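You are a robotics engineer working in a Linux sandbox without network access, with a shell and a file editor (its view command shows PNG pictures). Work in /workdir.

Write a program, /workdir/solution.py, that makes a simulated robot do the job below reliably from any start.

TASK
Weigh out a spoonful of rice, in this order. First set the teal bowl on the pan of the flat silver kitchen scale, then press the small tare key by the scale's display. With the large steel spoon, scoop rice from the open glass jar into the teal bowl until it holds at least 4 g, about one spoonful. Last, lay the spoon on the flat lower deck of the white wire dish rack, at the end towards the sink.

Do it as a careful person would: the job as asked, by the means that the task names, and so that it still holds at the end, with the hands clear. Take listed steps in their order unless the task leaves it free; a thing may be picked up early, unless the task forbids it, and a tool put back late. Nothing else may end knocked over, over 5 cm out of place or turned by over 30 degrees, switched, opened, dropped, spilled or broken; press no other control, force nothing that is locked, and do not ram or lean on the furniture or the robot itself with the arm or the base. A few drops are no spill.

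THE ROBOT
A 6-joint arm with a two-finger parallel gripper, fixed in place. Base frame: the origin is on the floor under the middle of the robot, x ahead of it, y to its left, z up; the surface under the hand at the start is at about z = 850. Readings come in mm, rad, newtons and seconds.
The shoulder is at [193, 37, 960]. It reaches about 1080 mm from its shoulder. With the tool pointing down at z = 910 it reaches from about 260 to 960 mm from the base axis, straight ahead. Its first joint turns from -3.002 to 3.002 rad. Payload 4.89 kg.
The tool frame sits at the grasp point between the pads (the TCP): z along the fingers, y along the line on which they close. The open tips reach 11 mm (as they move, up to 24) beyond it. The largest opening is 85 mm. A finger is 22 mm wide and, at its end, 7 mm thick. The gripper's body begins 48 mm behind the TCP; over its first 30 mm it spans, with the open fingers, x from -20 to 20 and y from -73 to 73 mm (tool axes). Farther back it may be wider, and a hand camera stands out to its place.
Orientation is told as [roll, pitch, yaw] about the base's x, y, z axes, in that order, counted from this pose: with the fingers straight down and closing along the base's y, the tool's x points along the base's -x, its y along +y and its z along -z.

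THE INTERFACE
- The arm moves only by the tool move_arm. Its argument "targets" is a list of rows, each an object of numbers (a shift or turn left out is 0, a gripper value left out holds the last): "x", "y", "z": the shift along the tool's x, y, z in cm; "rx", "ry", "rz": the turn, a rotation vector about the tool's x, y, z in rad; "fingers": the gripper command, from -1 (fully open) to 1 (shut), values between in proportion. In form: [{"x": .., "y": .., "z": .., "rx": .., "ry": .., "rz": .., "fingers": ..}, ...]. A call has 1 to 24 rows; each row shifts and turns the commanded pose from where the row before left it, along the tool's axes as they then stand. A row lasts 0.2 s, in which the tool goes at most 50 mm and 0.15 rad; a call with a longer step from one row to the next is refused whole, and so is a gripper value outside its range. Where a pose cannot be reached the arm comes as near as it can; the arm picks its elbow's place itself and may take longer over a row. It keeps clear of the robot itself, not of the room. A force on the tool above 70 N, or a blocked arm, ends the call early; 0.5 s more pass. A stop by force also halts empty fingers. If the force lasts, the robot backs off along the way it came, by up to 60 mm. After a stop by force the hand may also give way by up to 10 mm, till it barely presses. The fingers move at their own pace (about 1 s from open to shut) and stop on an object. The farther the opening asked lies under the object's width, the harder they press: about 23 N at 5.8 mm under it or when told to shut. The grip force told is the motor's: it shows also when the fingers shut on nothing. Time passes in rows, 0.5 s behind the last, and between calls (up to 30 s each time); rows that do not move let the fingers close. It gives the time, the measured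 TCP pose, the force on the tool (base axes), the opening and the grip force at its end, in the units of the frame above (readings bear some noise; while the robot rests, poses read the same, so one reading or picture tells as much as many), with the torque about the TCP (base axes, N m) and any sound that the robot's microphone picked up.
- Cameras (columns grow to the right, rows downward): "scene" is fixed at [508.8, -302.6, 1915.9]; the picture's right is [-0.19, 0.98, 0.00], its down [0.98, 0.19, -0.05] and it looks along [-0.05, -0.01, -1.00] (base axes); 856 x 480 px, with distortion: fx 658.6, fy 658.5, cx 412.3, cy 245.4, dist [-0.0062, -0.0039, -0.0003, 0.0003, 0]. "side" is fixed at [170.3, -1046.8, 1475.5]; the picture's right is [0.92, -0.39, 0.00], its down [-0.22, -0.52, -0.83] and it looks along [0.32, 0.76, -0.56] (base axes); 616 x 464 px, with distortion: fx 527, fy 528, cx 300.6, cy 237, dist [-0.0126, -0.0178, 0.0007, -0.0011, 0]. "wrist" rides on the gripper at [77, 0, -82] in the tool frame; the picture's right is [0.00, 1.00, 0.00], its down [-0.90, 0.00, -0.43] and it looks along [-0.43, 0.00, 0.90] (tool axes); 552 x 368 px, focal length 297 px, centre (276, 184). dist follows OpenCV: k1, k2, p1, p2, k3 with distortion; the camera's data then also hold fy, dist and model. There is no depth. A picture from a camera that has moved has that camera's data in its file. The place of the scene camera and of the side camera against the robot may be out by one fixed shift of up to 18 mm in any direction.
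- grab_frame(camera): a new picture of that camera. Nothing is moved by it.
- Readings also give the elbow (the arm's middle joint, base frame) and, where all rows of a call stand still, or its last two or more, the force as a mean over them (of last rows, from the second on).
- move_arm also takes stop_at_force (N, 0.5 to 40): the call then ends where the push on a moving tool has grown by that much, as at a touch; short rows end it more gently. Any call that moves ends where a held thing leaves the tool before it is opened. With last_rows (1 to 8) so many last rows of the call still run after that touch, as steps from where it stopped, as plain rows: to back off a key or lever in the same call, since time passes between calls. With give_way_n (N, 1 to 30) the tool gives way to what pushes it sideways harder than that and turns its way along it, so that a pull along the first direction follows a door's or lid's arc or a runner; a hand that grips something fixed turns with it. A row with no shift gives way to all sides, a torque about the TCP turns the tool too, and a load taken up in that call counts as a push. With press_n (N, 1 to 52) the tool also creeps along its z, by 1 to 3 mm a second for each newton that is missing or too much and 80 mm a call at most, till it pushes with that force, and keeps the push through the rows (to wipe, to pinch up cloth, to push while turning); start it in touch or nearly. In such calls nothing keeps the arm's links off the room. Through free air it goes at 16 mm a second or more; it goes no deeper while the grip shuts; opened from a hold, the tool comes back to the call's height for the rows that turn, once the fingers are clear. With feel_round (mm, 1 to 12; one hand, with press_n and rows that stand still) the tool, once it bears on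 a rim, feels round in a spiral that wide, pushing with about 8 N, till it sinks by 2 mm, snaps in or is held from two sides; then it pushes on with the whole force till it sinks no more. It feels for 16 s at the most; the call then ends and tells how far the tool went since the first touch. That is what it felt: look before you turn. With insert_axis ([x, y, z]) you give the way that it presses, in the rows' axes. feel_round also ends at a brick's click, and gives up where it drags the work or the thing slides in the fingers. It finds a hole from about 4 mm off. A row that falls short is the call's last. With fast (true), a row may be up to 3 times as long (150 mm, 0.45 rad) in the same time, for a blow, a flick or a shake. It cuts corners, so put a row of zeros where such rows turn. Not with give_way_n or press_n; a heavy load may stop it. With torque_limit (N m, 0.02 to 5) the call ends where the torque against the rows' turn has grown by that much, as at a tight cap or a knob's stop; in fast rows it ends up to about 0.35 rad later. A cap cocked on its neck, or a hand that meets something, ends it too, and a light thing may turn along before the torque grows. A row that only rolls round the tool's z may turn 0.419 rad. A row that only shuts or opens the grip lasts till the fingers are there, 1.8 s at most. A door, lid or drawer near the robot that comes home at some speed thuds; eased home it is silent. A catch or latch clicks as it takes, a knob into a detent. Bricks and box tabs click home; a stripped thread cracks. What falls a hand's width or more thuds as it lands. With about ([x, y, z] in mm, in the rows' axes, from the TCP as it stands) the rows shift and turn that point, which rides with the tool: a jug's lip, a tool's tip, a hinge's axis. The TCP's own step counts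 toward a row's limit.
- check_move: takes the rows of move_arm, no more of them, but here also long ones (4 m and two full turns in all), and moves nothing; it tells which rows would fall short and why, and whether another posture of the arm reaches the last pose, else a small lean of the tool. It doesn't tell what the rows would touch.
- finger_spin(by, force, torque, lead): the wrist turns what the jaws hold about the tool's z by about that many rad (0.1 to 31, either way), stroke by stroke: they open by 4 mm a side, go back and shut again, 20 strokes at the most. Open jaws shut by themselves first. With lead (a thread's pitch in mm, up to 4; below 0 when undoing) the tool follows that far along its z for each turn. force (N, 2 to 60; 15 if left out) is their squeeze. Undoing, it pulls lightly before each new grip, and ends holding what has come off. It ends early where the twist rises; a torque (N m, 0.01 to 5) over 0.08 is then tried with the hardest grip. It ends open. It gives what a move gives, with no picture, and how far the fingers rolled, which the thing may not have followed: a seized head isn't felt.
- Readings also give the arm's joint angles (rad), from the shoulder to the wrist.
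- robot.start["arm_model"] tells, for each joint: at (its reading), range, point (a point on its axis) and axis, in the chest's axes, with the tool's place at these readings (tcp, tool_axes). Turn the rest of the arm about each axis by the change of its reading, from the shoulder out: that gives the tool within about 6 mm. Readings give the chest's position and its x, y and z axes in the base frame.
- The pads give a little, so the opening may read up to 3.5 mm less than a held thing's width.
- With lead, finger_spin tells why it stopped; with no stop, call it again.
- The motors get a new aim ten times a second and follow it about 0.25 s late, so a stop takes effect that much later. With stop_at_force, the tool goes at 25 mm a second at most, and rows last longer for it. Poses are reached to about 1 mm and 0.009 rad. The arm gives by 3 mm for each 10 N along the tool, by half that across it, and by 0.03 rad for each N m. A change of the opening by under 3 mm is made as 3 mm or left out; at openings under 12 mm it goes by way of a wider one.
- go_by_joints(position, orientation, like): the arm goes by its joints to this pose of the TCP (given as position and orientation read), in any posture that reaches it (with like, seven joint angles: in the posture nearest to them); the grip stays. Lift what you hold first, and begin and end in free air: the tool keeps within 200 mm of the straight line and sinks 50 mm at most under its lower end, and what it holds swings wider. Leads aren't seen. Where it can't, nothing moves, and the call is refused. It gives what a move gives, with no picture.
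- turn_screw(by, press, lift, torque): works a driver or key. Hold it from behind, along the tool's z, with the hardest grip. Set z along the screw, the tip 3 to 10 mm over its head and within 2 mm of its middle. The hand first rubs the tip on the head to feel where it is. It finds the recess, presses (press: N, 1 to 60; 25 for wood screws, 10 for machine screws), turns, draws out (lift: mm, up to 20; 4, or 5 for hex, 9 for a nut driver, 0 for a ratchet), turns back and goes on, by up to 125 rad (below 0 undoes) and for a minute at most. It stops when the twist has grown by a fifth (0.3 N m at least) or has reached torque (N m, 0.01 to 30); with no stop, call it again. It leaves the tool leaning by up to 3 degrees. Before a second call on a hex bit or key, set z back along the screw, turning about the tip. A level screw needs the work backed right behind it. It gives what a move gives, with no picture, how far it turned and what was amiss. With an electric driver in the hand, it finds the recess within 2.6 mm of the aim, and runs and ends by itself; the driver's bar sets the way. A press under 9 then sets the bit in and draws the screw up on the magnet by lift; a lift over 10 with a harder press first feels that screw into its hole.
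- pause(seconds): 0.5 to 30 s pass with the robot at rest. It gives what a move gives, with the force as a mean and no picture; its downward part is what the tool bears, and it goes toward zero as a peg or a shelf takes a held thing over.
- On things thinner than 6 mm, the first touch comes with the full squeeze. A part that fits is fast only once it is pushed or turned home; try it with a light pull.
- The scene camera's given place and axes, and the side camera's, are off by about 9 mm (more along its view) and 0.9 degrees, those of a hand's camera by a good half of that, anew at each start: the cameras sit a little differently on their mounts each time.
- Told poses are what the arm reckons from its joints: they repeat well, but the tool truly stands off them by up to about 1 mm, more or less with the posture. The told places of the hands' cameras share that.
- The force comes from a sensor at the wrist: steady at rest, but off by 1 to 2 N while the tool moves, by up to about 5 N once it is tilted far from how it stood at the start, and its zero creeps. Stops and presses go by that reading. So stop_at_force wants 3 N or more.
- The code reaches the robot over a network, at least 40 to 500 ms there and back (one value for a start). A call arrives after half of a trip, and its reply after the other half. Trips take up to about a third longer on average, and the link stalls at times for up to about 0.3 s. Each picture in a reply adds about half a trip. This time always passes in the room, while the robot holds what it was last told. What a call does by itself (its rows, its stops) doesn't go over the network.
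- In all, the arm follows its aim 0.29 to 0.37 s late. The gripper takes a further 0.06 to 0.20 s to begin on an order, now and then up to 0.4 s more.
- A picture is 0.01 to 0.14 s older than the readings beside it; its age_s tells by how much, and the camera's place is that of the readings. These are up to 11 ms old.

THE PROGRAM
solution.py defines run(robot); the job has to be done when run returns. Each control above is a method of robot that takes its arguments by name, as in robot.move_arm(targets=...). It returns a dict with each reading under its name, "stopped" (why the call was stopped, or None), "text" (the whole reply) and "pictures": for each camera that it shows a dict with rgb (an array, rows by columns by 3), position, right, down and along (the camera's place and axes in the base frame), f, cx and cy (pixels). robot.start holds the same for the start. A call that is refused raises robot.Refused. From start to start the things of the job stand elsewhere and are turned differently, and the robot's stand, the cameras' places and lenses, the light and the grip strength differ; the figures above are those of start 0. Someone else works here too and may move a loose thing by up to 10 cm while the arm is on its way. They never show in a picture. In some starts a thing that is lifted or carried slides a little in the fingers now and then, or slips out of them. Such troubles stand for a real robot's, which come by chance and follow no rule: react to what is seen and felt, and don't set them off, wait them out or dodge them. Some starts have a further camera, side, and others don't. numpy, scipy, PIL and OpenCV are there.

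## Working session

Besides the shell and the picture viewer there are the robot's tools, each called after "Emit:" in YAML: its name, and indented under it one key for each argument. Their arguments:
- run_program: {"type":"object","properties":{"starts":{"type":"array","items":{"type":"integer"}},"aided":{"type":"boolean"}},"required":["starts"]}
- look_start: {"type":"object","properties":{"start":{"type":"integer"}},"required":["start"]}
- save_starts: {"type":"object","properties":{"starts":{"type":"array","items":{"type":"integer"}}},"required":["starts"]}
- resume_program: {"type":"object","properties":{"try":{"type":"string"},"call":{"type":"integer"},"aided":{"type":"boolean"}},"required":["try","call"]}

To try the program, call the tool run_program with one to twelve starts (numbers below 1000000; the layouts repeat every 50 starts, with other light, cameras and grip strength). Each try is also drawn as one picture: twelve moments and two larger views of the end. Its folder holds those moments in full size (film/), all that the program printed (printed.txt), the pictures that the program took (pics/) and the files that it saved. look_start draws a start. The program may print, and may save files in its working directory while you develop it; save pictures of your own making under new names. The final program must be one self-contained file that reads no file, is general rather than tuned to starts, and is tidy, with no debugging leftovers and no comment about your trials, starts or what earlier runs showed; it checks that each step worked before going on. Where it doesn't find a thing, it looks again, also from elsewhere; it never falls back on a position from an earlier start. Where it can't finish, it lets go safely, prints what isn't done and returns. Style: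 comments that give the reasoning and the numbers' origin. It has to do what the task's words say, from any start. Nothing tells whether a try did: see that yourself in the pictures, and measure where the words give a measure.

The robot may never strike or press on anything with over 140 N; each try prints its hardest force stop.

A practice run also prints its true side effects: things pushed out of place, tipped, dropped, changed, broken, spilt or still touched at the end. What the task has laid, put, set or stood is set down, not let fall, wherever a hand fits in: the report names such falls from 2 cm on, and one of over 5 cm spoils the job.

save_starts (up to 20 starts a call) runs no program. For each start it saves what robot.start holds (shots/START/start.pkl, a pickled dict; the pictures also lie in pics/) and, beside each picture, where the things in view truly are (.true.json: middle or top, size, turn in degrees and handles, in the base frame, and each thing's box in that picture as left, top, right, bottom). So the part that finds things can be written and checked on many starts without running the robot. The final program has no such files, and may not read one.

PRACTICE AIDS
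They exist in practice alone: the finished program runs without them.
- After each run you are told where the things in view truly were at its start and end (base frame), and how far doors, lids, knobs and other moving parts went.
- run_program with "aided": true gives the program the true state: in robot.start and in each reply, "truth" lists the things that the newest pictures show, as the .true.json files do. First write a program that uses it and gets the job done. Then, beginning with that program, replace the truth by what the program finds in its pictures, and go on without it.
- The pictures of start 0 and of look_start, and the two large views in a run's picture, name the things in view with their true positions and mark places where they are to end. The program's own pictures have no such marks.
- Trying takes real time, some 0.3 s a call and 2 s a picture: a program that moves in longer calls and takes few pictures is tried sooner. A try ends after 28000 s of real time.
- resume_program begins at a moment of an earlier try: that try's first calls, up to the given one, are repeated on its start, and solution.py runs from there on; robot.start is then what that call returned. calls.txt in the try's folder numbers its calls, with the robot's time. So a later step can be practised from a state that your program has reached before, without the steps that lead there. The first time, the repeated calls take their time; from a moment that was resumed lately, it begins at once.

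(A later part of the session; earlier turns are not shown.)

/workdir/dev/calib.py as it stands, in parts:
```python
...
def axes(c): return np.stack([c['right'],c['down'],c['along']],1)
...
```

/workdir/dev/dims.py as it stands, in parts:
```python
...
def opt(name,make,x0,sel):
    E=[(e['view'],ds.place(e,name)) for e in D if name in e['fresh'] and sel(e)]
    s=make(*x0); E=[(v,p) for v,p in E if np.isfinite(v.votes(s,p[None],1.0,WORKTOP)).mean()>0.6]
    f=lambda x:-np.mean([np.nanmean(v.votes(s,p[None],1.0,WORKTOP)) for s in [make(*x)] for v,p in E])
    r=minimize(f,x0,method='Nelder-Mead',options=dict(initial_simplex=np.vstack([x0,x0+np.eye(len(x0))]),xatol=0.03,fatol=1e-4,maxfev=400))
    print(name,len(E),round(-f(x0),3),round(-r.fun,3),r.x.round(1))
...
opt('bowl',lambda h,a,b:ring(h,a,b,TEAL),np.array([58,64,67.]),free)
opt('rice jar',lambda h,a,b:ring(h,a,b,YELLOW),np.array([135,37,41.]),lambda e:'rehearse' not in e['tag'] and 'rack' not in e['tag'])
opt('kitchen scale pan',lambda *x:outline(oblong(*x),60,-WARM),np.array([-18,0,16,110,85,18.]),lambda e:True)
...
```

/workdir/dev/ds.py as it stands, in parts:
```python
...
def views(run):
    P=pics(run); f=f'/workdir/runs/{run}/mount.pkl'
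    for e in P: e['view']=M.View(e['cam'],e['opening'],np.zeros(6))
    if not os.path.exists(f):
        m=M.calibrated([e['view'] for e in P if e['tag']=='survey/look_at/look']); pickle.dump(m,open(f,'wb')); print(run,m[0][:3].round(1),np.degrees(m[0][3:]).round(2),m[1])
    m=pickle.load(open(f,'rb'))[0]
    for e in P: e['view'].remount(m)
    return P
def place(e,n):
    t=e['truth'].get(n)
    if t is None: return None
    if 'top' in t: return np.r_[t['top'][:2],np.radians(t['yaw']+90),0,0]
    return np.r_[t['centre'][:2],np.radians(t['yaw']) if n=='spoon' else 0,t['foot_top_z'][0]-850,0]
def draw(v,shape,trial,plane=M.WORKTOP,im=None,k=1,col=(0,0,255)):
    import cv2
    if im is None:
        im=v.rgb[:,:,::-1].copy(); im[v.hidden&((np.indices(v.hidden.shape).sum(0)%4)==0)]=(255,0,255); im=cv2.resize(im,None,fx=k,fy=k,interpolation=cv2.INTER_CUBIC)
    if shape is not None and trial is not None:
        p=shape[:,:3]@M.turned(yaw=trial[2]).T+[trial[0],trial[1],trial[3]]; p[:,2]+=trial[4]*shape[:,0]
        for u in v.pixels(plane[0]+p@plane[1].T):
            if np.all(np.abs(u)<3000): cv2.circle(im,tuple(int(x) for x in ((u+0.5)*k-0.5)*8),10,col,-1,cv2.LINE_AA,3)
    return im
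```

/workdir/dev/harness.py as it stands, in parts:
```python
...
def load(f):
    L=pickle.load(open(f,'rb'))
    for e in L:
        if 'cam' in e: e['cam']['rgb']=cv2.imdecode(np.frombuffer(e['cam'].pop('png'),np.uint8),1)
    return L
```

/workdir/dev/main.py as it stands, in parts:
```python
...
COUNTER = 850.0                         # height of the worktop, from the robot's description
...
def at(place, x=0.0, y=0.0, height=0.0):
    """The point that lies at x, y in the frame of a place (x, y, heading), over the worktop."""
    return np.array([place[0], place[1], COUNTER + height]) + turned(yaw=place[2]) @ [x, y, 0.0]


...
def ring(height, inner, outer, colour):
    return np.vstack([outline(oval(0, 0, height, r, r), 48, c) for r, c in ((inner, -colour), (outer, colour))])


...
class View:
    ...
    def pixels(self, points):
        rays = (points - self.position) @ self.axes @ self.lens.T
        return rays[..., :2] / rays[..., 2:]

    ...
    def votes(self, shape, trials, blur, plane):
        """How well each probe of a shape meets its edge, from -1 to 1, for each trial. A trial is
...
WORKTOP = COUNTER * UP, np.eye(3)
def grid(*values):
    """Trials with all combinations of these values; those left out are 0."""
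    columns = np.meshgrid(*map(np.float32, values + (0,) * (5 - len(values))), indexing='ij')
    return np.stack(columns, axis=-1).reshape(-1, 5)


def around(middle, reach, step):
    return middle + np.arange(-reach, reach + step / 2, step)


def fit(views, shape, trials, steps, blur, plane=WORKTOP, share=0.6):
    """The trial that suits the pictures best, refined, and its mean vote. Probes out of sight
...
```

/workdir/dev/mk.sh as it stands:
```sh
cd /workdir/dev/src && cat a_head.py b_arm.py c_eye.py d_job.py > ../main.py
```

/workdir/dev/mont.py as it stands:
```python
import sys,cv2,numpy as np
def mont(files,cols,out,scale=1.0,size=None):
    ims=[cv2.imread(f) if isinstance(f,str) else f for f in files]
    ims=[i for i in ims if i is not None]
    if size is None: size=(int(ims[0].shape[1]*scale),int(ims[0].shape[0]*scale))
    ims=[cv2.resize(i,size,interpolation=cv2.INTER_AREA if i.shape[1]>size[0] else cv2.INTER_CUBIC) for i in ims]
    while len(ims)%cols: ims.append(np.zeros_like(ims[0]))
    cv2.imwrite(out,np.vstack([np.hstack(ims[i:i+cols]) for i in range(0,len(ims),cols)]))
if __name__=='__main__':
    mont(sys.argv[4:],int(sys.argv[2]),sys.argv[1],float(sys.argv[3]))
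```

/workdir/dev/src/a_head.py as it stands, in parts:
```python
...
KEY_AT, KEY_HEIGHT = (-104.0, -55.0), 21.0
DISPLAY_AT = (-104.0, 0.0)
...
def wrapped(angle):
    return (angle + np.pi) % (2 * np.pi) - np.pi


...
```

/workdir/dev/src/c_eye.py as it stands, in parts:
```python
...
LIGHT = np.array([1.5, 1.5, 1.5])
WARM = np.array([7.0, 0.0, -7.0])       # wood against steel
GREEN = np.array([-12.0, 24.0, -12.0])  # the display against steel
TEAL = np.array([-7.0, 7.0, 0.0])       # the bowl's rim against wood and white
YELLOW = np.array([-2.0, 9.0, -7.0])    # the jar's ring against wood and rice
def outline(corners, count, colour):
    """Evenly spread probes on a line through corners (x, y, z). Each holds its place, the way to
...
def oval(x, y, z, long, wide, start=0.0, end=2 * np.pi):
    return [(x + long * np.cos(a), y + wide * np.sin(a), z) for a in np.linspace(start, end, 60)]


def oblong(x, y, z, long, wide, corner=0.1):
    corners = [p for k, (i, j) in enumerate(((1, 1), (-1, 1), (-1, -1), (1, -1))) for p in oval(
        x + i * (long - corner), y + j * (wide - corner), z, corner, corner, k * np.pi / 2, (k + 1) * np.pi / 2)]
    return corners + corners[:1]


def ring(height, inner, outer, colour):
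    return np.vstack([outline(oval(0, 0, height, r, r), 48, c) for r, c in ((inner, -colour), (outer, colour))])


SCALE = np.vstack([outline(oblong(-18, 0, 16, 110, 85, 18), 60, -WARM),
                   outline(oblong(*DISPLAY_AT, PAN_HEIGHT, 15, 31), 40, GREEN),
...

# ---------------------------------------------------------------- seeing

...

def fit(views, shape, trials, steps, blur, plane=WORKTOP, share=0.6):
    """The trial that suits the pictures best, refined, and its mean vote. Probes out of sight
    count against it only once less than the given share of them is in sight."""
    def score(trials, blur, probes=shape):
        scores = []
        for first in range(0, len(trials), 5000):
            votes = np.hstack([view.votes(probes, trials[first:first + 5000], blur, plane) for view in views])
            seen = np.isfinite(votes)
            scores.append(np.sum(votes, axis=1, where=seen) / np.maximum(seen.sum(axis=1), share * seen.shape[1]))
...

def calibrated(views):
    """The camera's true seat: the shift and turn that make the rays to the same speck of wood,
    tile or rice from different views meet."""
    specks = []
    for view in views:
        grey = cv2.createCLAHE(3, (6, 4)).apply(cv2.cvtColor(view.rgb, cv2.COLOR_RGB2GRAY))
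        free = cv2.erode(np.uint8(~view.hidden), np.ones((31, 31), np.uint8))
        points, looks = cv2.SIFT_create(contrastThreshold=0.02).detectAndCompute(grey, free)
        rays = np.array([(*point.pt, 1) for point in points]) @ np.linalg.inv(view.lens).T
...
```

View /workdir/dev/m1.png

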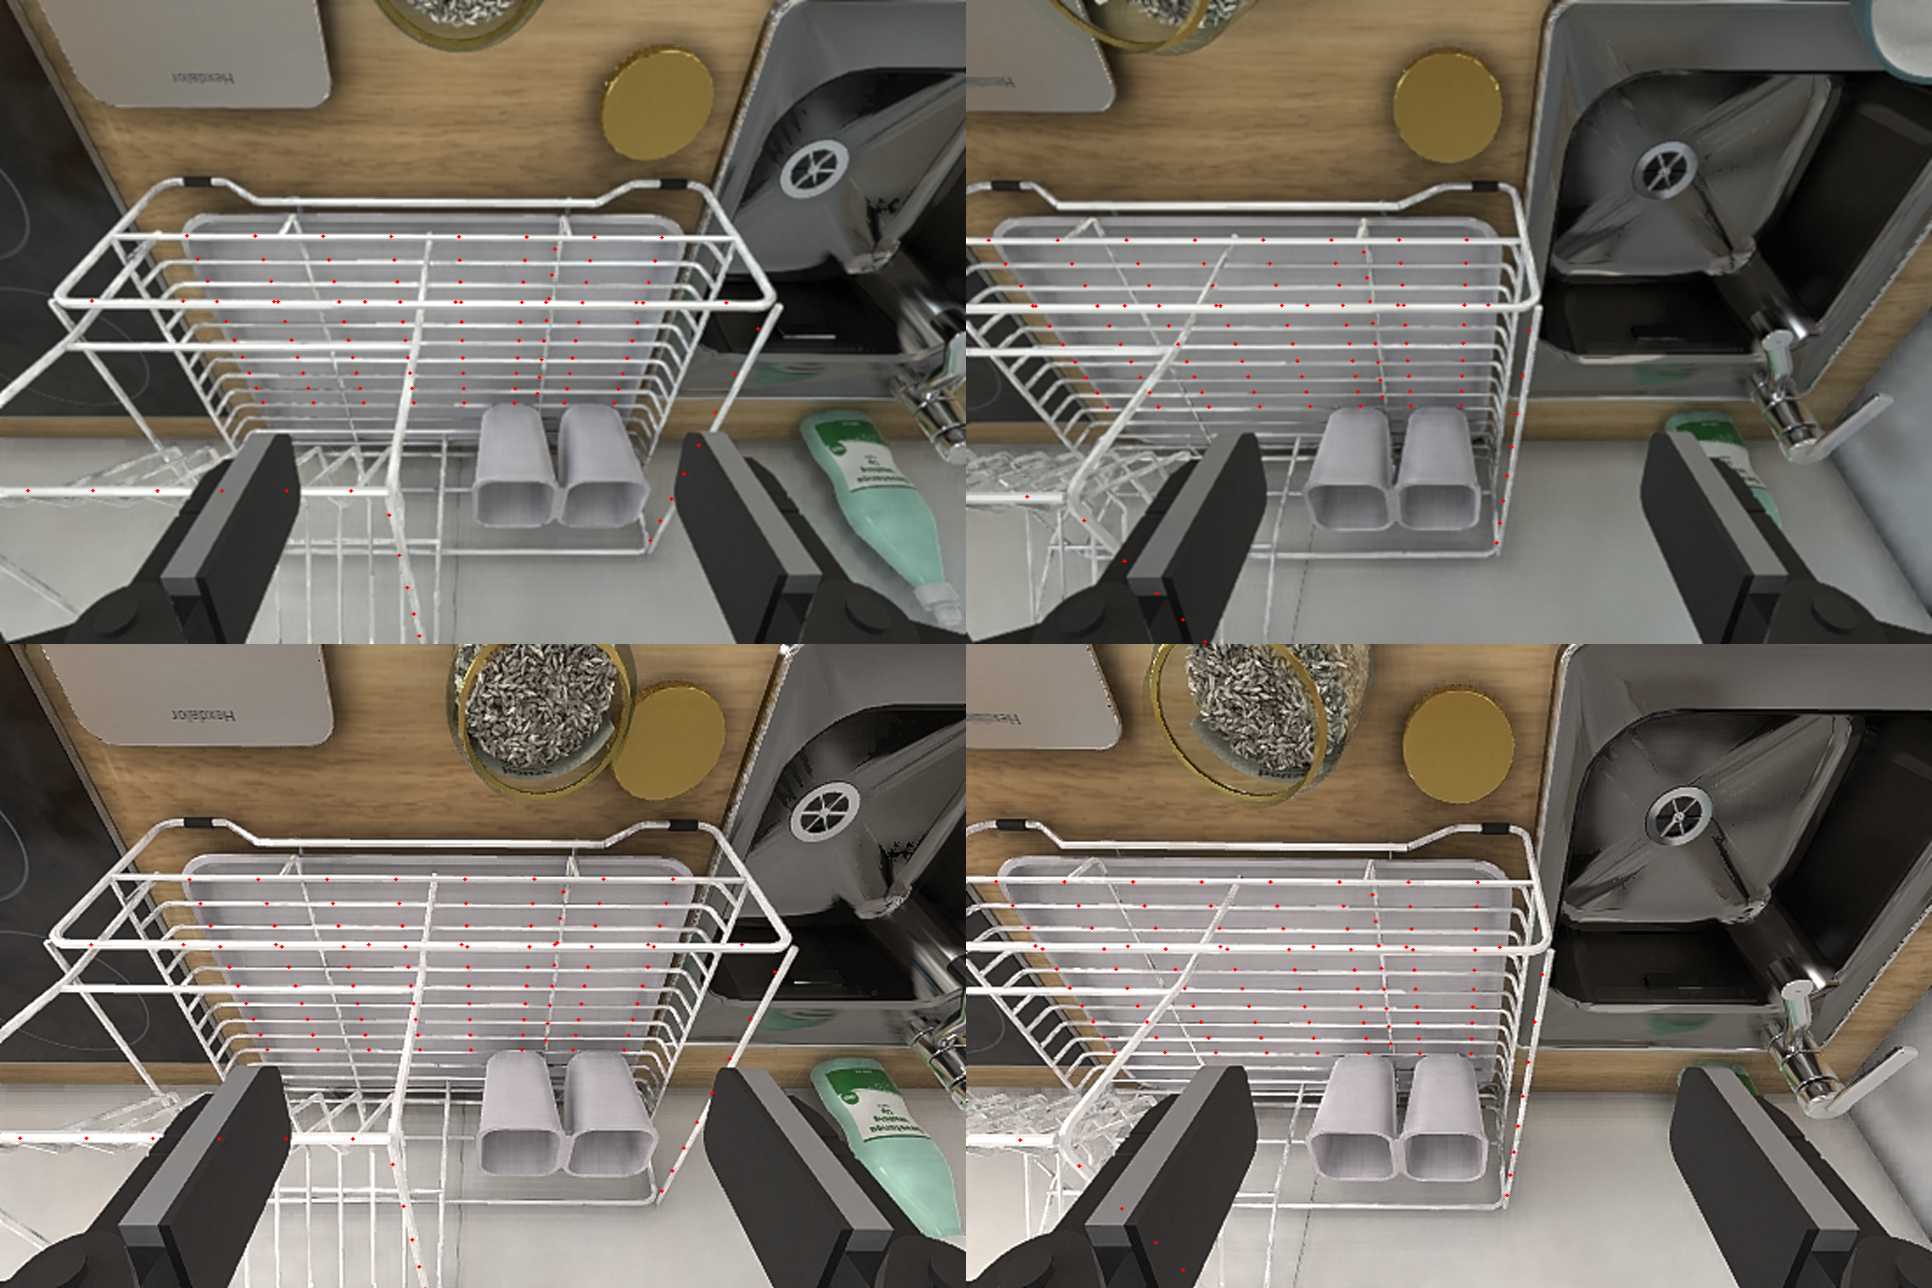

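```bash
cd /workdir/dev; python3 - <<'EOF'
import ds,cv2,numpy as np,main as M
from mont import mont
ims=[]
S=M.ring(132.1,34.1,38.4,M.YELLOW)[::2]; T=M.ring(148,32,36,M.YELLOW)[::4]
for r,ks in (('017_start8',(2,4,5,22)),('014_start3',(2,4,6,13)),('014_start4',(1,2,4,5))):
    P=ds.views(r)
    for k in ks:
        e=P[k]; v=e['view']; pl=ds.place(e,'rice jar'); K=4
        im=cv2.resize(v.rgb[:,:,::-1],None,fx=K,fy=K,interpolation=cv2.INTER_CUBIC)
        im=ds.draw(v,S,pl,im=im,k=K); im=ds.draw(v,T,pl,im=im,k=K,col=(255,0,0))
        u=v.pixels(np.r_[pl[:2],975]); ims.append(cv2.getRectSubPix(im,(600,600),tuple(u*K)))
mont(ims,4,'m1.png',0.8)
EOF
```

```text
(no output)
```

View /workdir/dev/m1.png

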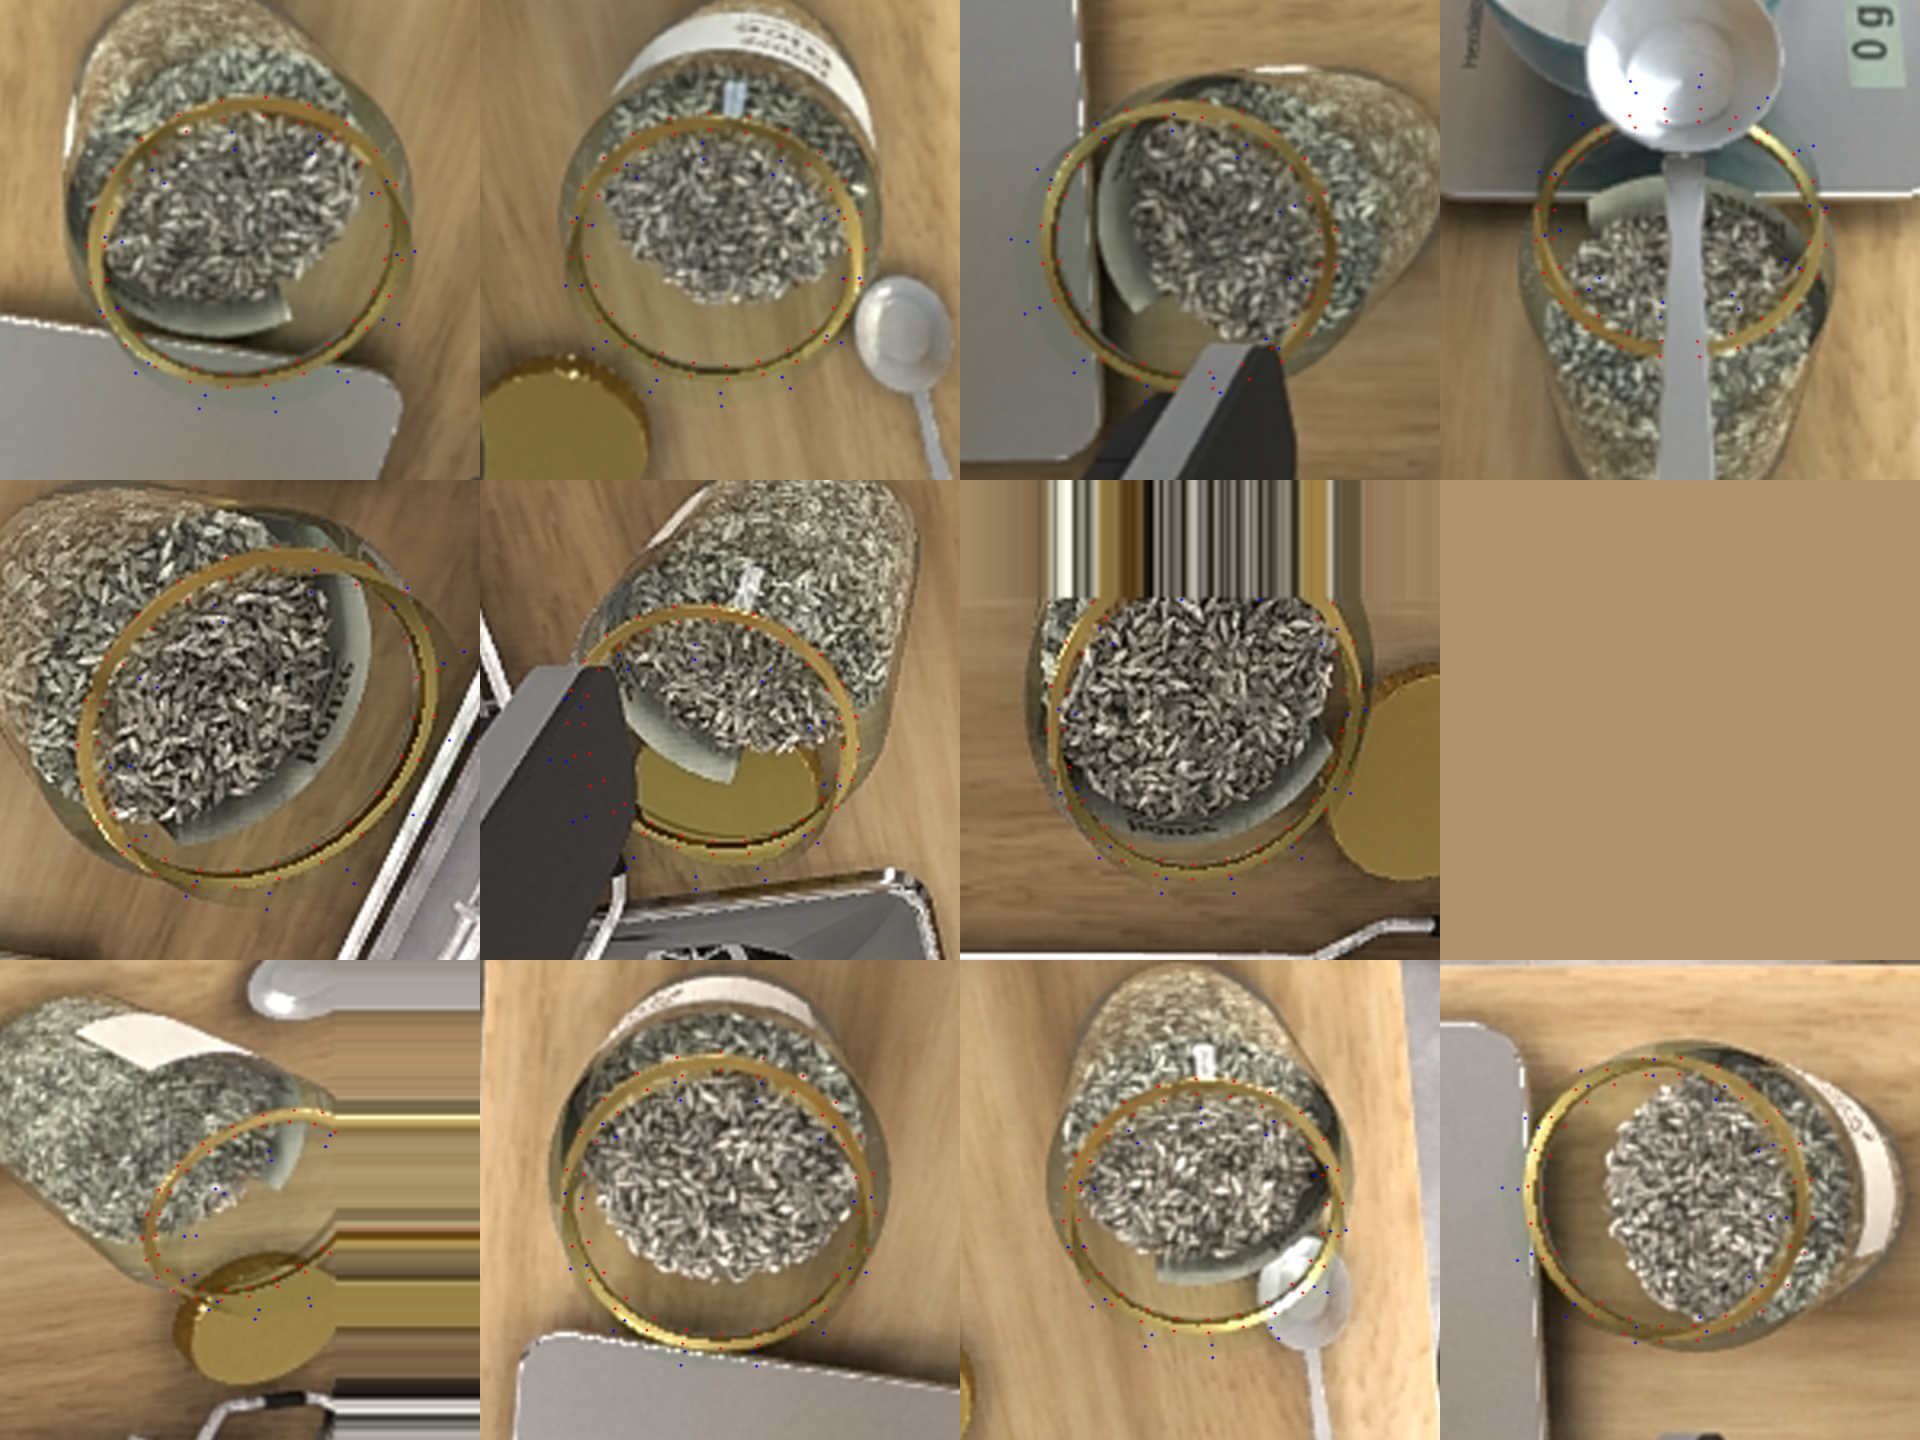

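```bash
cd /workdir/dev; python3 - <<'EOF'
s=open('src/c_eye.py').read()
a=s.index('SCALE = np.vstack'); b=s.index('# ---------------------------------------------------------------- seeing')
s=s[:a]+'''def wire(start, end, count, radius):
    (x, y, z), (u, v, w) = start, end
    side = radius * np.array([v - y, x - u, 0]) / np.hypot(u - x, v - y)
    return np.vstack([outline([start + side, end + side], count, 2 * LIGHT),
                      outline([end - side, start - side], count, 2 * LIGHT)])


# The things as they look; the sizes are those that fit some hundred pictures best.
SCALE = np.vstack([outline(oblong(-17.6, 0, 16.5, 110.3, 85.5, 20), 60, -WARM),
                   outline(oblong(*DISPLAY_AT, 18.6, 12.4, 30), 40, GREEN),
                   outline(oval(*KEY_AT, 19, 9, 9), 20, -LIGHT)])
BOWL = ring(57.8, 64.3, 68.5, TEAL)
JAR = ring(132, 34.1, 38.4, YELLOW)
SPOON = np.vstack([outline(oval(66.7, 0, 7, 28.5, 20.1, -2.9, 2.9), 44, -WARM),
                   outline([(39, 4.4, 3), (25, 3.1, 3), (-94.7, 7, 3)], 26, -WARM),
                   outline([(-94.7, -7, 3), (25, -3.1, 3), (39, -4.4, 3)], 26, -WARM),
                   outline([(-94.7, 5, 3), (-94.7, -5, 3)], 6, -WARM)])
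RACK = np.vstack([wire((x, -280, 50), (x, 95, 50), 4, 1.8) for x in 84 - 22.6 * np.arange(10)] + [
    wire((-139, -300, 149), (-139, 95, 149), 12, 2.7),          # the rim's front
    wire((-120, 113, 149), (190, 113, 149), 20, 2.7),           # the rim's side by the sink
    wire((-140, -300, 272), (-140, -120, 272), 8, 2.7),         # the upper tier's front
    wire((-110, -3, 48), (60, -3, 48), 8, 1.8),                 # the deck's cross wires
    wire((-110, -200, 48), (60, -200, 48), 8, 1.8),
    wire((-139, -225, 30), (-139, 15, 30), 12, 2.7)])           # the bar between the front feet


'''+s[b:]
open('src/c_eye.py','w').write(s)
EOF
sh mk.sh; cat > dims2.py <<'EOF'
exec(open('dims.py').read().split("free=lambda")[0])
rk=lambda e:e['n'] in(12,14) or e['tag']=='rack_spoon/look_at/look'
opt('dish rack',lambda x,z,r:wire((x,-225,z),(x,15,z),12,r),np.array([-141,22,2.7]),rk)
opt('dish rack',lambda x,z,r:wire((x,-300,z),(x,95,z),12,r),np.array([-139,149,2.7]),rk)
opt('dish rack',lambda x,z,r:wire((x,-300,z),(x,-120,z),12,r),np.array([-140,272,2.7]),rk)
opt('dish rack',lambda y,z,r:wire((-120,y,z),(190,y,z),12,r),np.array([113,149,2.7]),rk)
opt('dish rack',lambda y,z,r:wire((-110,y,z),(60,y,z),12,r),np.array([-3,48,1.8]),rk)
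opt('dish rack',lambda y,z,r:wire((-110,y,z),(60,y,z),12,r),np.array([-200,48,1.8]),rk)
opt('dish rack',lambda x0,d,z,r:np.vstack([wire((x, -280, z), (x, 95, z), 4, r) for x in x0 - d/9 * np.arange(10)]),np.array([84,203.4,50,1.8]),rk)
EOF
python3 dims2.py
```

```text
dish rack 24 -0.557 0.592 [-144.1   29.1   -3.6]
dish rack 24 0.68 0.736 [-139.2  150.9    3.1]
dish rack 0 nan nan [-140.   272.     2.7]
dish rack 10 0.449 0.772 [118.  137.4   3.1]
dish rack 24 0.115 0.391 [-0.8 47.9  2.7]
dish rack 24 0.279 0.35 [-200.9   47.6    2.8]
dish rack 24 0.229 0.526 [ 93.2 208.9  45.3   3.6]
numpy/_core/fromnumeric.py:3860: RuntimeWarning: Mean of empty slice.
  return _methods._mean(a, axis=axis, dtype=dtype,
numpy/_core/_methods.py:144: RuntimeWarning: invalid value encountered in scalar divide
  ret = ret.dtype.type(ret / rcount)
```

```bash
cd /workdir/dev; python3 - <<'EOF'
s=open('ds.py').read()
s=s.replace("    if 'top' in t: return np.r_[t['top'][:2],np.radians(t['yaw']+90),0,0]","""    if 'top' in t:
        h=np.radians(t['yaw']+90); T=e['truth']
        if 'dish rack' in T and 'kitchen scale pan' in T:
            d=np.subtract(T['dish rack']['top'],T['kitchen scale pan']['top']); h2=np.arctan2(d[1],d[0])-np.arctan2(248,295)
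            if abs(M.wrapped(h2-h))<0.012: h=h2
        return np.r_[t['top'][:2],h,0,0]""")
open('ds.py','w').write(s)
EOF
cat > dims2.py <<'EOF'
exec(open('dims.py').read().split("free=lambda")[0].replace(">0.6",">0.4").replace("np.mean([np.nanmean","np.nanmean([np.nanmean"))
rk=lambda e:e['tag'].startswith('survey') or e['tag'].startswith('rack_spoon') or 'rehearse' in e['tag']
opt('dish rack',lambda x,z,r:wire((x,-225,z),(x,15,z),12,r),np.array([-144,26,3.3]),rk)
opt('dish rack',lambda x,z,r:wire((x,-300,z),(x,95,z),12,r),np.array([-139,150,3.]),rk)
opt('dish rack',lambda x,z,r:wire((x,-250,z),(x,-120,z),12,r),np.array([-140,272,3.]),rk)
opt('dish rack',lambda y,z,r:wire((-120,y,z),(100,y,z),12,r),np.array([114,148,3]),rk)
opt('dish rack',lambda y,z,r:wire((-110,y,z),(60,y,z),12,r),np.array([-1,48,1.8]),rk)
opt('dish rack',lambda y,z,r:wire((-110,y,z),(60,y,z),12,r),np.array([-200,48,1.8]),rk)
opt('dish rack',lambda x0,d,z,r:np.vstack([wire((x, -200, z), (x, 95, z), 4, r) for x in x0 - d/8 * np.arange(9)]),np.array([85,182,50,2.5]),rk)
EOF
python3 dims2.py 2>&1 | grep dish
```

```text
dish rack 123 -0.334 0.04 [-146.4   23.7    1.7]
dish rack 66 0.683 0.703 [-139.6  151.6    3.1]
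dish rack 14 0.623 0.635 [-140.3  272.4    3.5]
dish rack 42 0.146 0.744 [114.7 152.    3.5]
dish rack 77 0.296 0.333 [-0.6 47.7  2.5]
dish rack 68 0.252 0.311 [-200.5   48.7    2.5]
dish rack 62 0.243 0.519 [ 86.4 181.5  50.8   2.7]
```

```bash
cd /workdir/dev; cat > dims2.py <<'EOF'
exec(open('dims.py').read().split("free=lambda")[0].replace(">0.6",">0.4").replace("np.mean([np.nanmean","np.nanmean([np.nanmean"))
rk=lambda e:e['tag'].startswith('survey') or e['tag'].startswith('rack_spoon') or 'rehearse' in e['tag']
for x0 in ([-150,24,3.3],[-141,15,3.3],[-141,20,3.3]):
  opt('dish rack',lambda x,z,r:wire((x,-225,z),(x,15,z),12,r),np.array(x0),rk)
EOF
python3 dims2.py 2>&1 | grep dish
```

```text
dish rack 122 0.009 0.137 [-151.4   23.7    6.7]
dish rack 125 -0.096 0.535 [-148.5   34.2   -5.9]
dish rack 126 -0.286 0.132 [-157.2   27.7    3.4]
```

```bash
cd /workdir/dev; python3 - <<'EOF'
s=open('src/c_eye.py').read()
a=s.index('RACK = np.vstack'); b=s.index('# ---------------------------------------------------------------- seeing')
s=s[:a]+'''RACK = np.vstack([wire((x, -200, 51), (x, 95, 51), 4, 2.7) for x in 86.4 - 22.7 * np.arange(9)] + [
    wire((-139.6, -300, 152), (-139.6, 95, 152), 16, 3.2),      # the rim's front
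    wire((-120, 114.7, 152), (190, 114.7, 152), 24, 3.2),       # the rim's side by the sink
    wire((-140, -250, 272), (-140, -120, 272), 8, 3.2),         # the upper tier's front
    wire((-110, -0.6, 48), (60, -0.6, 48), 10, 2.5),            # the deck's cross wires
    wire((-110, -200.5, 48), (60, -200.5, 48), 10, 2.5)])


'''+s[b:]
s+='''

HEADINGS = np.arange(72) * np.pi / 36


def find(view, shape, near=None, reach=110.0, heights=(0.0,), turns=False, share=0.6):
    """A thing's place on the worktop and its score: around a place, or anywhere in the picture."""
    if near is None:
        ray = view.axes[:, 2]
        near, reach = view.position + ray * (COUNTER - view.position[2]) / ray[2], 450.0
    pixel = np.linalg.norm(view.position - at(np.r_[near[:2], 0], height=shape[0, 2])) / view.lens[0, 0]
    blur = 2.5 if turns else 1.5
    step = 1.6 * blur * pixel
    trials = grid(around(near[0], reach, step), around(near[1], reach, step), 0, heights)
    middle = view.pixels(np.c_[trials[:, :2], trials[:, 3] + COUNTER + shape[0, 2]]) / view.lens[:2, 2] - 1
    trials = trials[np.abs(middle).max(axis=1) < 1.4]
    if turns:
        trials = (trials[:, None] + grid(0, 0, HEADINGS)).reshape(-1, 5)
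    return fit([view], shape, trials, (step, step, 0.08 * turns, 0, 0), blur, share=share)
'''
open('src/c_eye.py','w').write(s)
EOF
sh mk.sh; cat > ev.py <<'EOF'
import ds,sys,time,numpy as np,pickle
from main import *
res=[]
for r in sys.argv[2:]:
    for e in ds.views(r):
        v=e['view']
        if 'rehearse' in e['tag'] or 'still' in e['tag'] or e['n']==0: continue
        for n,s,kw in (('kitchen scale pan',SCALE,dict(turns=True)),('spoon',SPOON,dict(turns=True)),('bowl',BOWL,dict(heights=(0,18))),('rice jar',JAR,{})):
            t=ds.place(e,n); vis=0 if t is None else np.isfinite(v.votes(s,t[None],1.0,WORKTOP)).mean()
            t0=time.time(); p,sc=find(v,s,**kw); dt=time.time()-t0
            err=None if t is None else np.r_[p[:2]-t[:2],np.degrees(wrapped(p[2]-t[2])),p[3]-t[3]]
            res.append(dict(run=r,n=e['n'],tag=e['tag'],name=n,vis=vis,score=sc,err=err,dt=dt,p=p,t=t))
pickle.dump(res,open(sys.argv[1],'wb'))
EOF
export OMP_NUM_THREADS=1; time (python3 ev.py ev1.pkl 013_start0 014_start2 017_start6 & python3 ev.py ev2.pkl 013_start1 017_start7 017_start9; wait)
cat > evs.py <<'EOF'
import pickle,numpy as np,sys
R=[r for f in sys.argv[1:] for r in pickle.load(open(f,'rb'))]
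for n in ('kitchen scale pan','spoon','bowl','rice jar'):
    Q=[r for r in R if r['name']==n]; good=[r for r in Q if r['err'] is not None and np.hypot(*r['err'][:2])<8 and abs(r['err'][2])<5]; bad=[r for r in Q if not any(r is g for g in good)]
    G=[r for r in good if r['vis']>0.6]; E=np.array([r['err'] for r in G])
    print(n,len(G),'t',np.mean([r['dt'] for r in Q]).round(1),'err p50/p95/max',np.percentile(np.hypot(E[:,0],E[:,1]),[50,95,100]).round(1),'ang',np.abs(E[:,2]).max().round(1),'score',np.percentile([r['score'] for r in G],[0,5,50]).round(2))
    f=lambda r:f"{r['run'][-1]}:{r['n']} v{r['vis']:.2f} s{r['score']:.2f} e{-1 if r['err'] is None else np.hypot(*r['err'][:2]):.0f}"
    print('   missed',[f(r) for r in bad if r['vis']>0.6]); print('   false',[f(r) for r in sorted(bad,key=lambda r:-r['score'])[:6]])
    print('   weak',[f(r) for r in sorted(G,key=lambda r:r['score'])[:5]])
EOF
python3 evs.py ev1.pkl ev2.pkl
```

```text
Still running in the background as job /tmp/bash_jobs.1000/be12f7894dd4 (pid 3489).
```

```bash
cd /tmp/bash_jobs.1000/be12f7894dd4; tail -30 stdout stderr
```

```text
tail: option used in invalid context -- 3
```

```bash
cd /tmp/bash_jobs.1000/be12f7894dd4; tail -n 30 stdout; tail -n 30 stderr; ls /workdir/dev/*.pkl
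```

```text
real	10m39.310s
user	16m10.914s
sys	0m49.863s
Traceback (most recent call last):
  File "/workdir/dev/evs.py", line 2, in <module>
    R=[r for f in sys.argv[1:] for r in pickle.load(open(f,'rb'))]
                                                    ~~~~^^^^^^^^
FileNotFoundError: [Errno 2] No such file or directory: 'ev1.pkl'
/workdir/dev/X.pkl
/workdir/dev/ev2.pkl
```

```bash
cd /workdir/dev; python3 evs.py ev2.pkl
```

```text
kitchen scale pan 21 t 4.5 err p50/p95/max [1.1 1.7 2. ] ang 0.4 score [0.54 0.55 0.6 ]
   missed []
   false ['9:12 v0.18 s0.48 e825', '7:131 v0.10 s0.45 e864', '7:12 v0.18 s0.42 e763', '9:111 v0.10 s0.41 e828', '1:14 v0.12 s0.39 e828', '1:12 v0.20 s0.38 e811']
   weak ['7:39 v0.73 s0.54 e1', '1:4 v1.00 s0.55 e2', '9:39 v0.75 s0.55 e1', '1:39 v0.75 s0.56 e1', '9:4 v1.00 s0.56 e0']
spoon 35 t 3.9 err p50/p95/max [0.9 1.6 2.1] ang 0.6 score [0.56 0.6  0.63]
   missed ['7:131 v0.80 s0.43 e313', '9:111 v0.82 s0.44 e314']
   false ['1:4 v0.13 s0.45 e357', '9:111 v0.82 s0.44 e314', '9:34 v0.38 s0.43 e420', '7:131 v0.80 s0.43 e313', '1:37 v0.00 s0.37 e566', '9:19 v0.49 s0.37 e313']
   weak ['7:2 v0.90 s0.56 e1', '9:46 v1.00 s0.59 e1', '9:52 v1.00 s0.60 e1', '9:16 v1.00 s0.60 e1', '9:2 v1.00 s0.61 e1']
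bowl 14 t 0.6 err p50/p95/max [0.7 1.8 2. ] ang 0.0 score [0.27 0.41 0.52]
   missed []
   false ['9:6 v0.00 s0.14 e617', '7:6 v0.00 s0.13 e632', '1:6 v0.00 s0.13 e698', '9:111 v0.00 s0.12 e148', '7:131 v0.00 s0.11 e770', '7:12 v0.00 s0.11 e622']
   weak ['9:2 v1.00 s0.27 e2', '1:22 v0.73 s0.49 e1', '1:34 v0.81 s0.50 e2', '9:10 v0.61 s0.50 e1', '9:16 v1.00 s0.51 e1']
rice jar 16 t 0.6 err p50/p95/max [1.2 1.8 2.2] ang 0.0 score [0.3  0.39 0.54]
   missed []
   false ['1:19 v0.00 s0.19 e395', '7:6 v0.00 s0.17 e64', '1:6 v0.33 s0.16 e29', '7:19 v0.00 s0.16 e380', '1:46 v0.00 s0.15 e175', '7:46 v0.00 s0.13 e225']
   weak ['1:2 v1.00 s0.30 e2', '9:2 v0.68 s0.43 e0', '9:34 v0.69 s0.46 e1', '7:34 v0.60 s0.48 e0', '1:34 v0.80 s0.49 e2']
```

```bash
cd /workdir/dev; python3 - <<'EOF'
s=open('src/c_eye.py').read()
s=s.replace("    return np.vstack([outline(oval(0, 0, height, r, r), 48, c) for r, c in ((inner, -colour), (outer, colour))])","    return [outline(oval(0, 0, height, r, r), 48, c) for r, c in ((inner, -colour), (outer, colour))]")
a=s.index('# The things as they look'); b=s.index('# ---------------------------------------------------------------- seeing')
s=s[:a]+'''# The things as they look, part by part; the sizes are those that suit many pictures best.
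SCALE = [outline(oblong(-17.6, 0, 16.5, 110.3, 85.5, 20), 60, -WARM),
         outline(oblong(*DISPLAY_AT, 18.6, 12.4, 30), 40, GREEN),
         outline(oval(*KEY_AT, 19, 9, 9), 20, -LIGHT)]
BOWL = ring(57.8, 64.3, 68.5, TEAL)
JAR = ring(132, 34.1, 38.4, YELLOW)
SPOON = [outline(oval(66.7, 0, 7, 28.5, 20.1, -2.9, 2.9), 44, -WARM),
         outline([(39, 4.4, 3), (25, 3.1, 3), (-94.7, 7, 3), (-94.7, 0, 3)], 30, -WARM),
         outline([(-94.7, 0, 3), (-94.7, -7, 3), (25, -3.1, 3), (39, -4.4, 3)], 30, -WARM)]
RACK = [np.vstack([wire((x, -200, 51), (x, 95, 51), 4, 2.7) for x in 86.4 - 22.7 * np.arange(9)]),    # deck
        np.vstack([wire((-110, y, 48), (60, y, 48), 10, 2.5) for y in (-0.6, -200.5)]),     # its cross wires
        wire((-139.6, -300, 152), (-139.6, 95, 152), 16, 3.2),                              # the rim's front
        wire((-120, 114.7, 152), (190, 114.7, 152), 24, 3.2)]                               # and its side


'''+s[b:]
a=s.index('def fit('); b=s.index('def calibrated')
s=s[:a]+'''def fit(views, parts, trials, steps, blur, plane=WORKTOP):
    """The trial that suits the pictures best, refined, and the mean vote of its weakest part."""
    shape = np.vstack(parts)

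    def score(trials, blur, probes=shape, share=0.6):
        """Probes out of sight count against a trial only once less than a share is in sight."""
        scores = []
        for first in range(0, len(trials), 2000):
            votes = np.hstack([view.votes(probes, trials[first:first + 2000], blur, plane) for view in views])
            seen = np.isfinite(votes)
            scores.append(np.sum(votes, axis=1, where=seen) / np.maximum(seen.sum(axis=1), share * seen.shape[1]))
        return np.concatenate(scores)

    if len(trials) > 20000:
        trials = trials[np.argsort(-score(trials, blur, shape[::7]))[:20000]]
    best = trials[np.argsort(-score(trials, blur))[:30]]
    random = np.random.default_rng(0)
    for k in range(14):                 # each of the best climbs by ever smaller steps
        cloud = best[:, None] + 0.6 * 0.85 ** k * np.multiply(steps, random.normal(size=(len(best), 16, 5)))
        cloud[:, 0] = best
        scores = score(cloud.reshape(-1, 5), blur if k < 4 else 1.0).reshape(len(best), -1)
        best = cloud[np.arange(len(best)), scores.argmax(axis=1)]
    best = best[scores.max(axis=1).argmax()]
    ways = np.diag(steps)[np.nonzero(steps)]
    best += minimize(lambda shift: -score([best + shift @ ways], 1.0)[0], np.zeros(len(ways)), method='Nelder-Mead',
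                     options={'initial_simplex': 0.2 * np.eye(len(ways) + 1, len(ways)), 'xatol': 0.01}).x @ ways
    return best, min(score([best], 1.0, part, 0.4)[0] for part in parts)


'''+s[b:]
a=s.index('HEADINGS =')
s=s[:a]+'''def find(view, parts, near=None, reach=120.0, heights=(0.0,), turns=False):
    """A thing's place on the worktop and its score: around a place, or anywhere in the picture."""
    blur = 2.5 if turns else 1.5
    rows, columns = view.hidden.shape
    pixels = grid(np.arange(-40, columns + 40, 1.7 * blur), np.arange(-40, rows + 40, 1.7 * blur), 1)[:, :3]
    rays = pixels @ np.linalg.inv(view.lens).T @ view.axes.T
    rays = rays[rays[:, 2] < -0.3]
    trials = []
    for height in heights:
        depths = (COUNTER + height + parts[0][0, 2] - view.position[2]) / rays[:, 2:]
        spots = np.c_[(view.position + depths * rays)[:, :2], np.tile((0, height, 0), (len(rays), 1))]
        trials.append(spots if near is None else spots[np.hypot(*(spots[:, :2] - near[:2]).T) < reach])
    trials = np.float32(np.vstack(trials))
    if not len(trials):
        return None, 0.0
    if turns:
        trials = (trials[:, None] + grid(0, 0, np.arange(64) * np.pi / 32)).reshape(-1, 5)
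    step = 1.7 * blur * np.median(depths) / view.lens[0, 0]
    return fit([view], parts, trials, (step, step, 0.08 * turns, 0, 0), blur)
'''
open('src/c_eye.py','w').write(s)
s=open('ev.py').read().replace("v.votes(s,","v.votes(np.vstack(s),"); open('ev.py','w').write(s)
s=open('ds.py').read().replace("        p=shape[:,:3]@","        shape=np.vstack(shape); p=shape[:,:3]@"); open('ds.py','w').write(s)
EOF
sh mk.sh; export OMP_NUM_THREADS=1; time (python3 ev.py ev1.pkl 013_start0 014_start2 017_start6 & python3 ev.py ev2.pkl 013_start1 017_start7 017_start9; wait);python3 evs.py ev1.pkl ev2.pkl
```

```text
kitchen scale pan 41 t 2.0 err p50/p95/max [1.  1.8 1.9] ang 0.5 score [0.   0.42 0.51]
   missed []
   false ['0:46 v0.00 s0.22 e370', '0:16 v0.00 s0.22 e371', '2:14 v0.12 s0.17 e826', '6:14 v0.12 s0.16 e816', '9:14 v0.12 s0.15 e704', '7:22 v0.00 s0.15 e635']
   weak ['2:10 v0.62 s0.00 e1', '1:10 v0.63 s0.00 e1', '7:39 v0.73 s0.42 e1', '2:39 v0.77 s0.42 e1', '1:4 v1.00 s0.43 e2']
spoon 73 t 1.5 err p50/p95/max [1.  1.7 2.5] ang 0.7 score [0.16 0.37 0.6 ]
   missed ['7:131 v0.81 s0.26 e313', '9:111 v0.83 s0.19 e314']
   false ['9:4 v0.16 s0.37 e406', '1:2 v0.00 s0.33 e609', '2:4 v0.00 s0.30 e304', '1:22 v0.01 s0.28 e436', '9:19 v0.48 s0.28 e313', '9:14 v0.00 s0.27 e538']
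   weak ['0:55 v0.76 s0.16 e1', '0:2 v1.00 s0.26 e1', '9:98 v0.67 s0.34 e0', '0:46 v0.91 s0.36 e2', '0:16 v0.91 s0.38 e1']
bowl 26 t 0.3 err p50/p95/max [0.8 1.7 2. ] ang 0.0 score [0.13 0.23 0.49]
   missed []
   false ['0:6 v0.00 s0.18 e635', '9:6 v0.00 s0.18 e617', '7:6 v0.00 s0.17 e632', '2:6 v0.00 s0.15 e668', '2:37 v0.14 s0.15 e8', '1:6 v0.00 s0.15 e698']
   weak ['6:2 v1.00 s0.13 e2', '9:2 v1.00 s0.23 e2', '2:2 v0.76 s0.26 e2', '6:16 v1.00 s0.36 e1', '2:16 v1.00 s0.40 e0']
rice jar 35 t 0.3 err p50/p95/max [0.6 1.6 2.2] ang 0.0 score [0.29 0.39 0.52]
   missed []
   false ['7:6 v0.00 s0.18 e64', '0:55 v0.00 s0.18 e108', '1:6 v0.33 s0.15 e29', '7:16 v0.00 s0.11 e278', '9:10 v0.07 s0.10 e152', '6:46 v0.00 s0.10 e210']
   weak ['1:2 v1.00 s0.29 e2', '6:34 v0.67 s0.37 e1', '2:34 v0.70 s0.40 e0', '2:2 v0.71 s0.40 e1', '9:2 v0.68 s0.43 e0']
real	4m41.566s
user	9m11.211s
sys	0m1.195s
```

```bash
cd /workdir/dev; python3 - <<'EOF'
import ds,pickle,numpy as np,cv2
from main import *
from mont import mont
R=[r for f in('ev1.pkl','ev2.pkl') for r in pickle.load(open(f,'rb')) if r['name']=='spoon']
sel={'9':(4,19,14,98,111),'1':(2,22),'2':(4,),'0':(55,2,46),'7':(131,)}
ims=[]
for run in ('013_start0','013_start1','014_start2','017_start7','017_start9'):
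    for e in ds.views(run):
        if e['n'] in sel[run[-1]]:
            r=[r for r in R if r['run']==run and r['n']==e['n']][0]; v=e['view']
            im=ds.draw(v,SPOON,r['p']); vo=[v.votes(p,r['p'][None],1.0,WORKTOP) for p in SPOON]
            cv2.putText(im,f"{run[-1]}:{e['n']} "+' '.join(f'{np.nanmean(x):.2f}/{np.isfinite(x).mean():.1f}' for x in vo),(5,20),0,0.7,(0,255,255),2); ims.append(im)
mont(ims,4,'m1.png',0.85)
EOF
```

```text
(no output)
```

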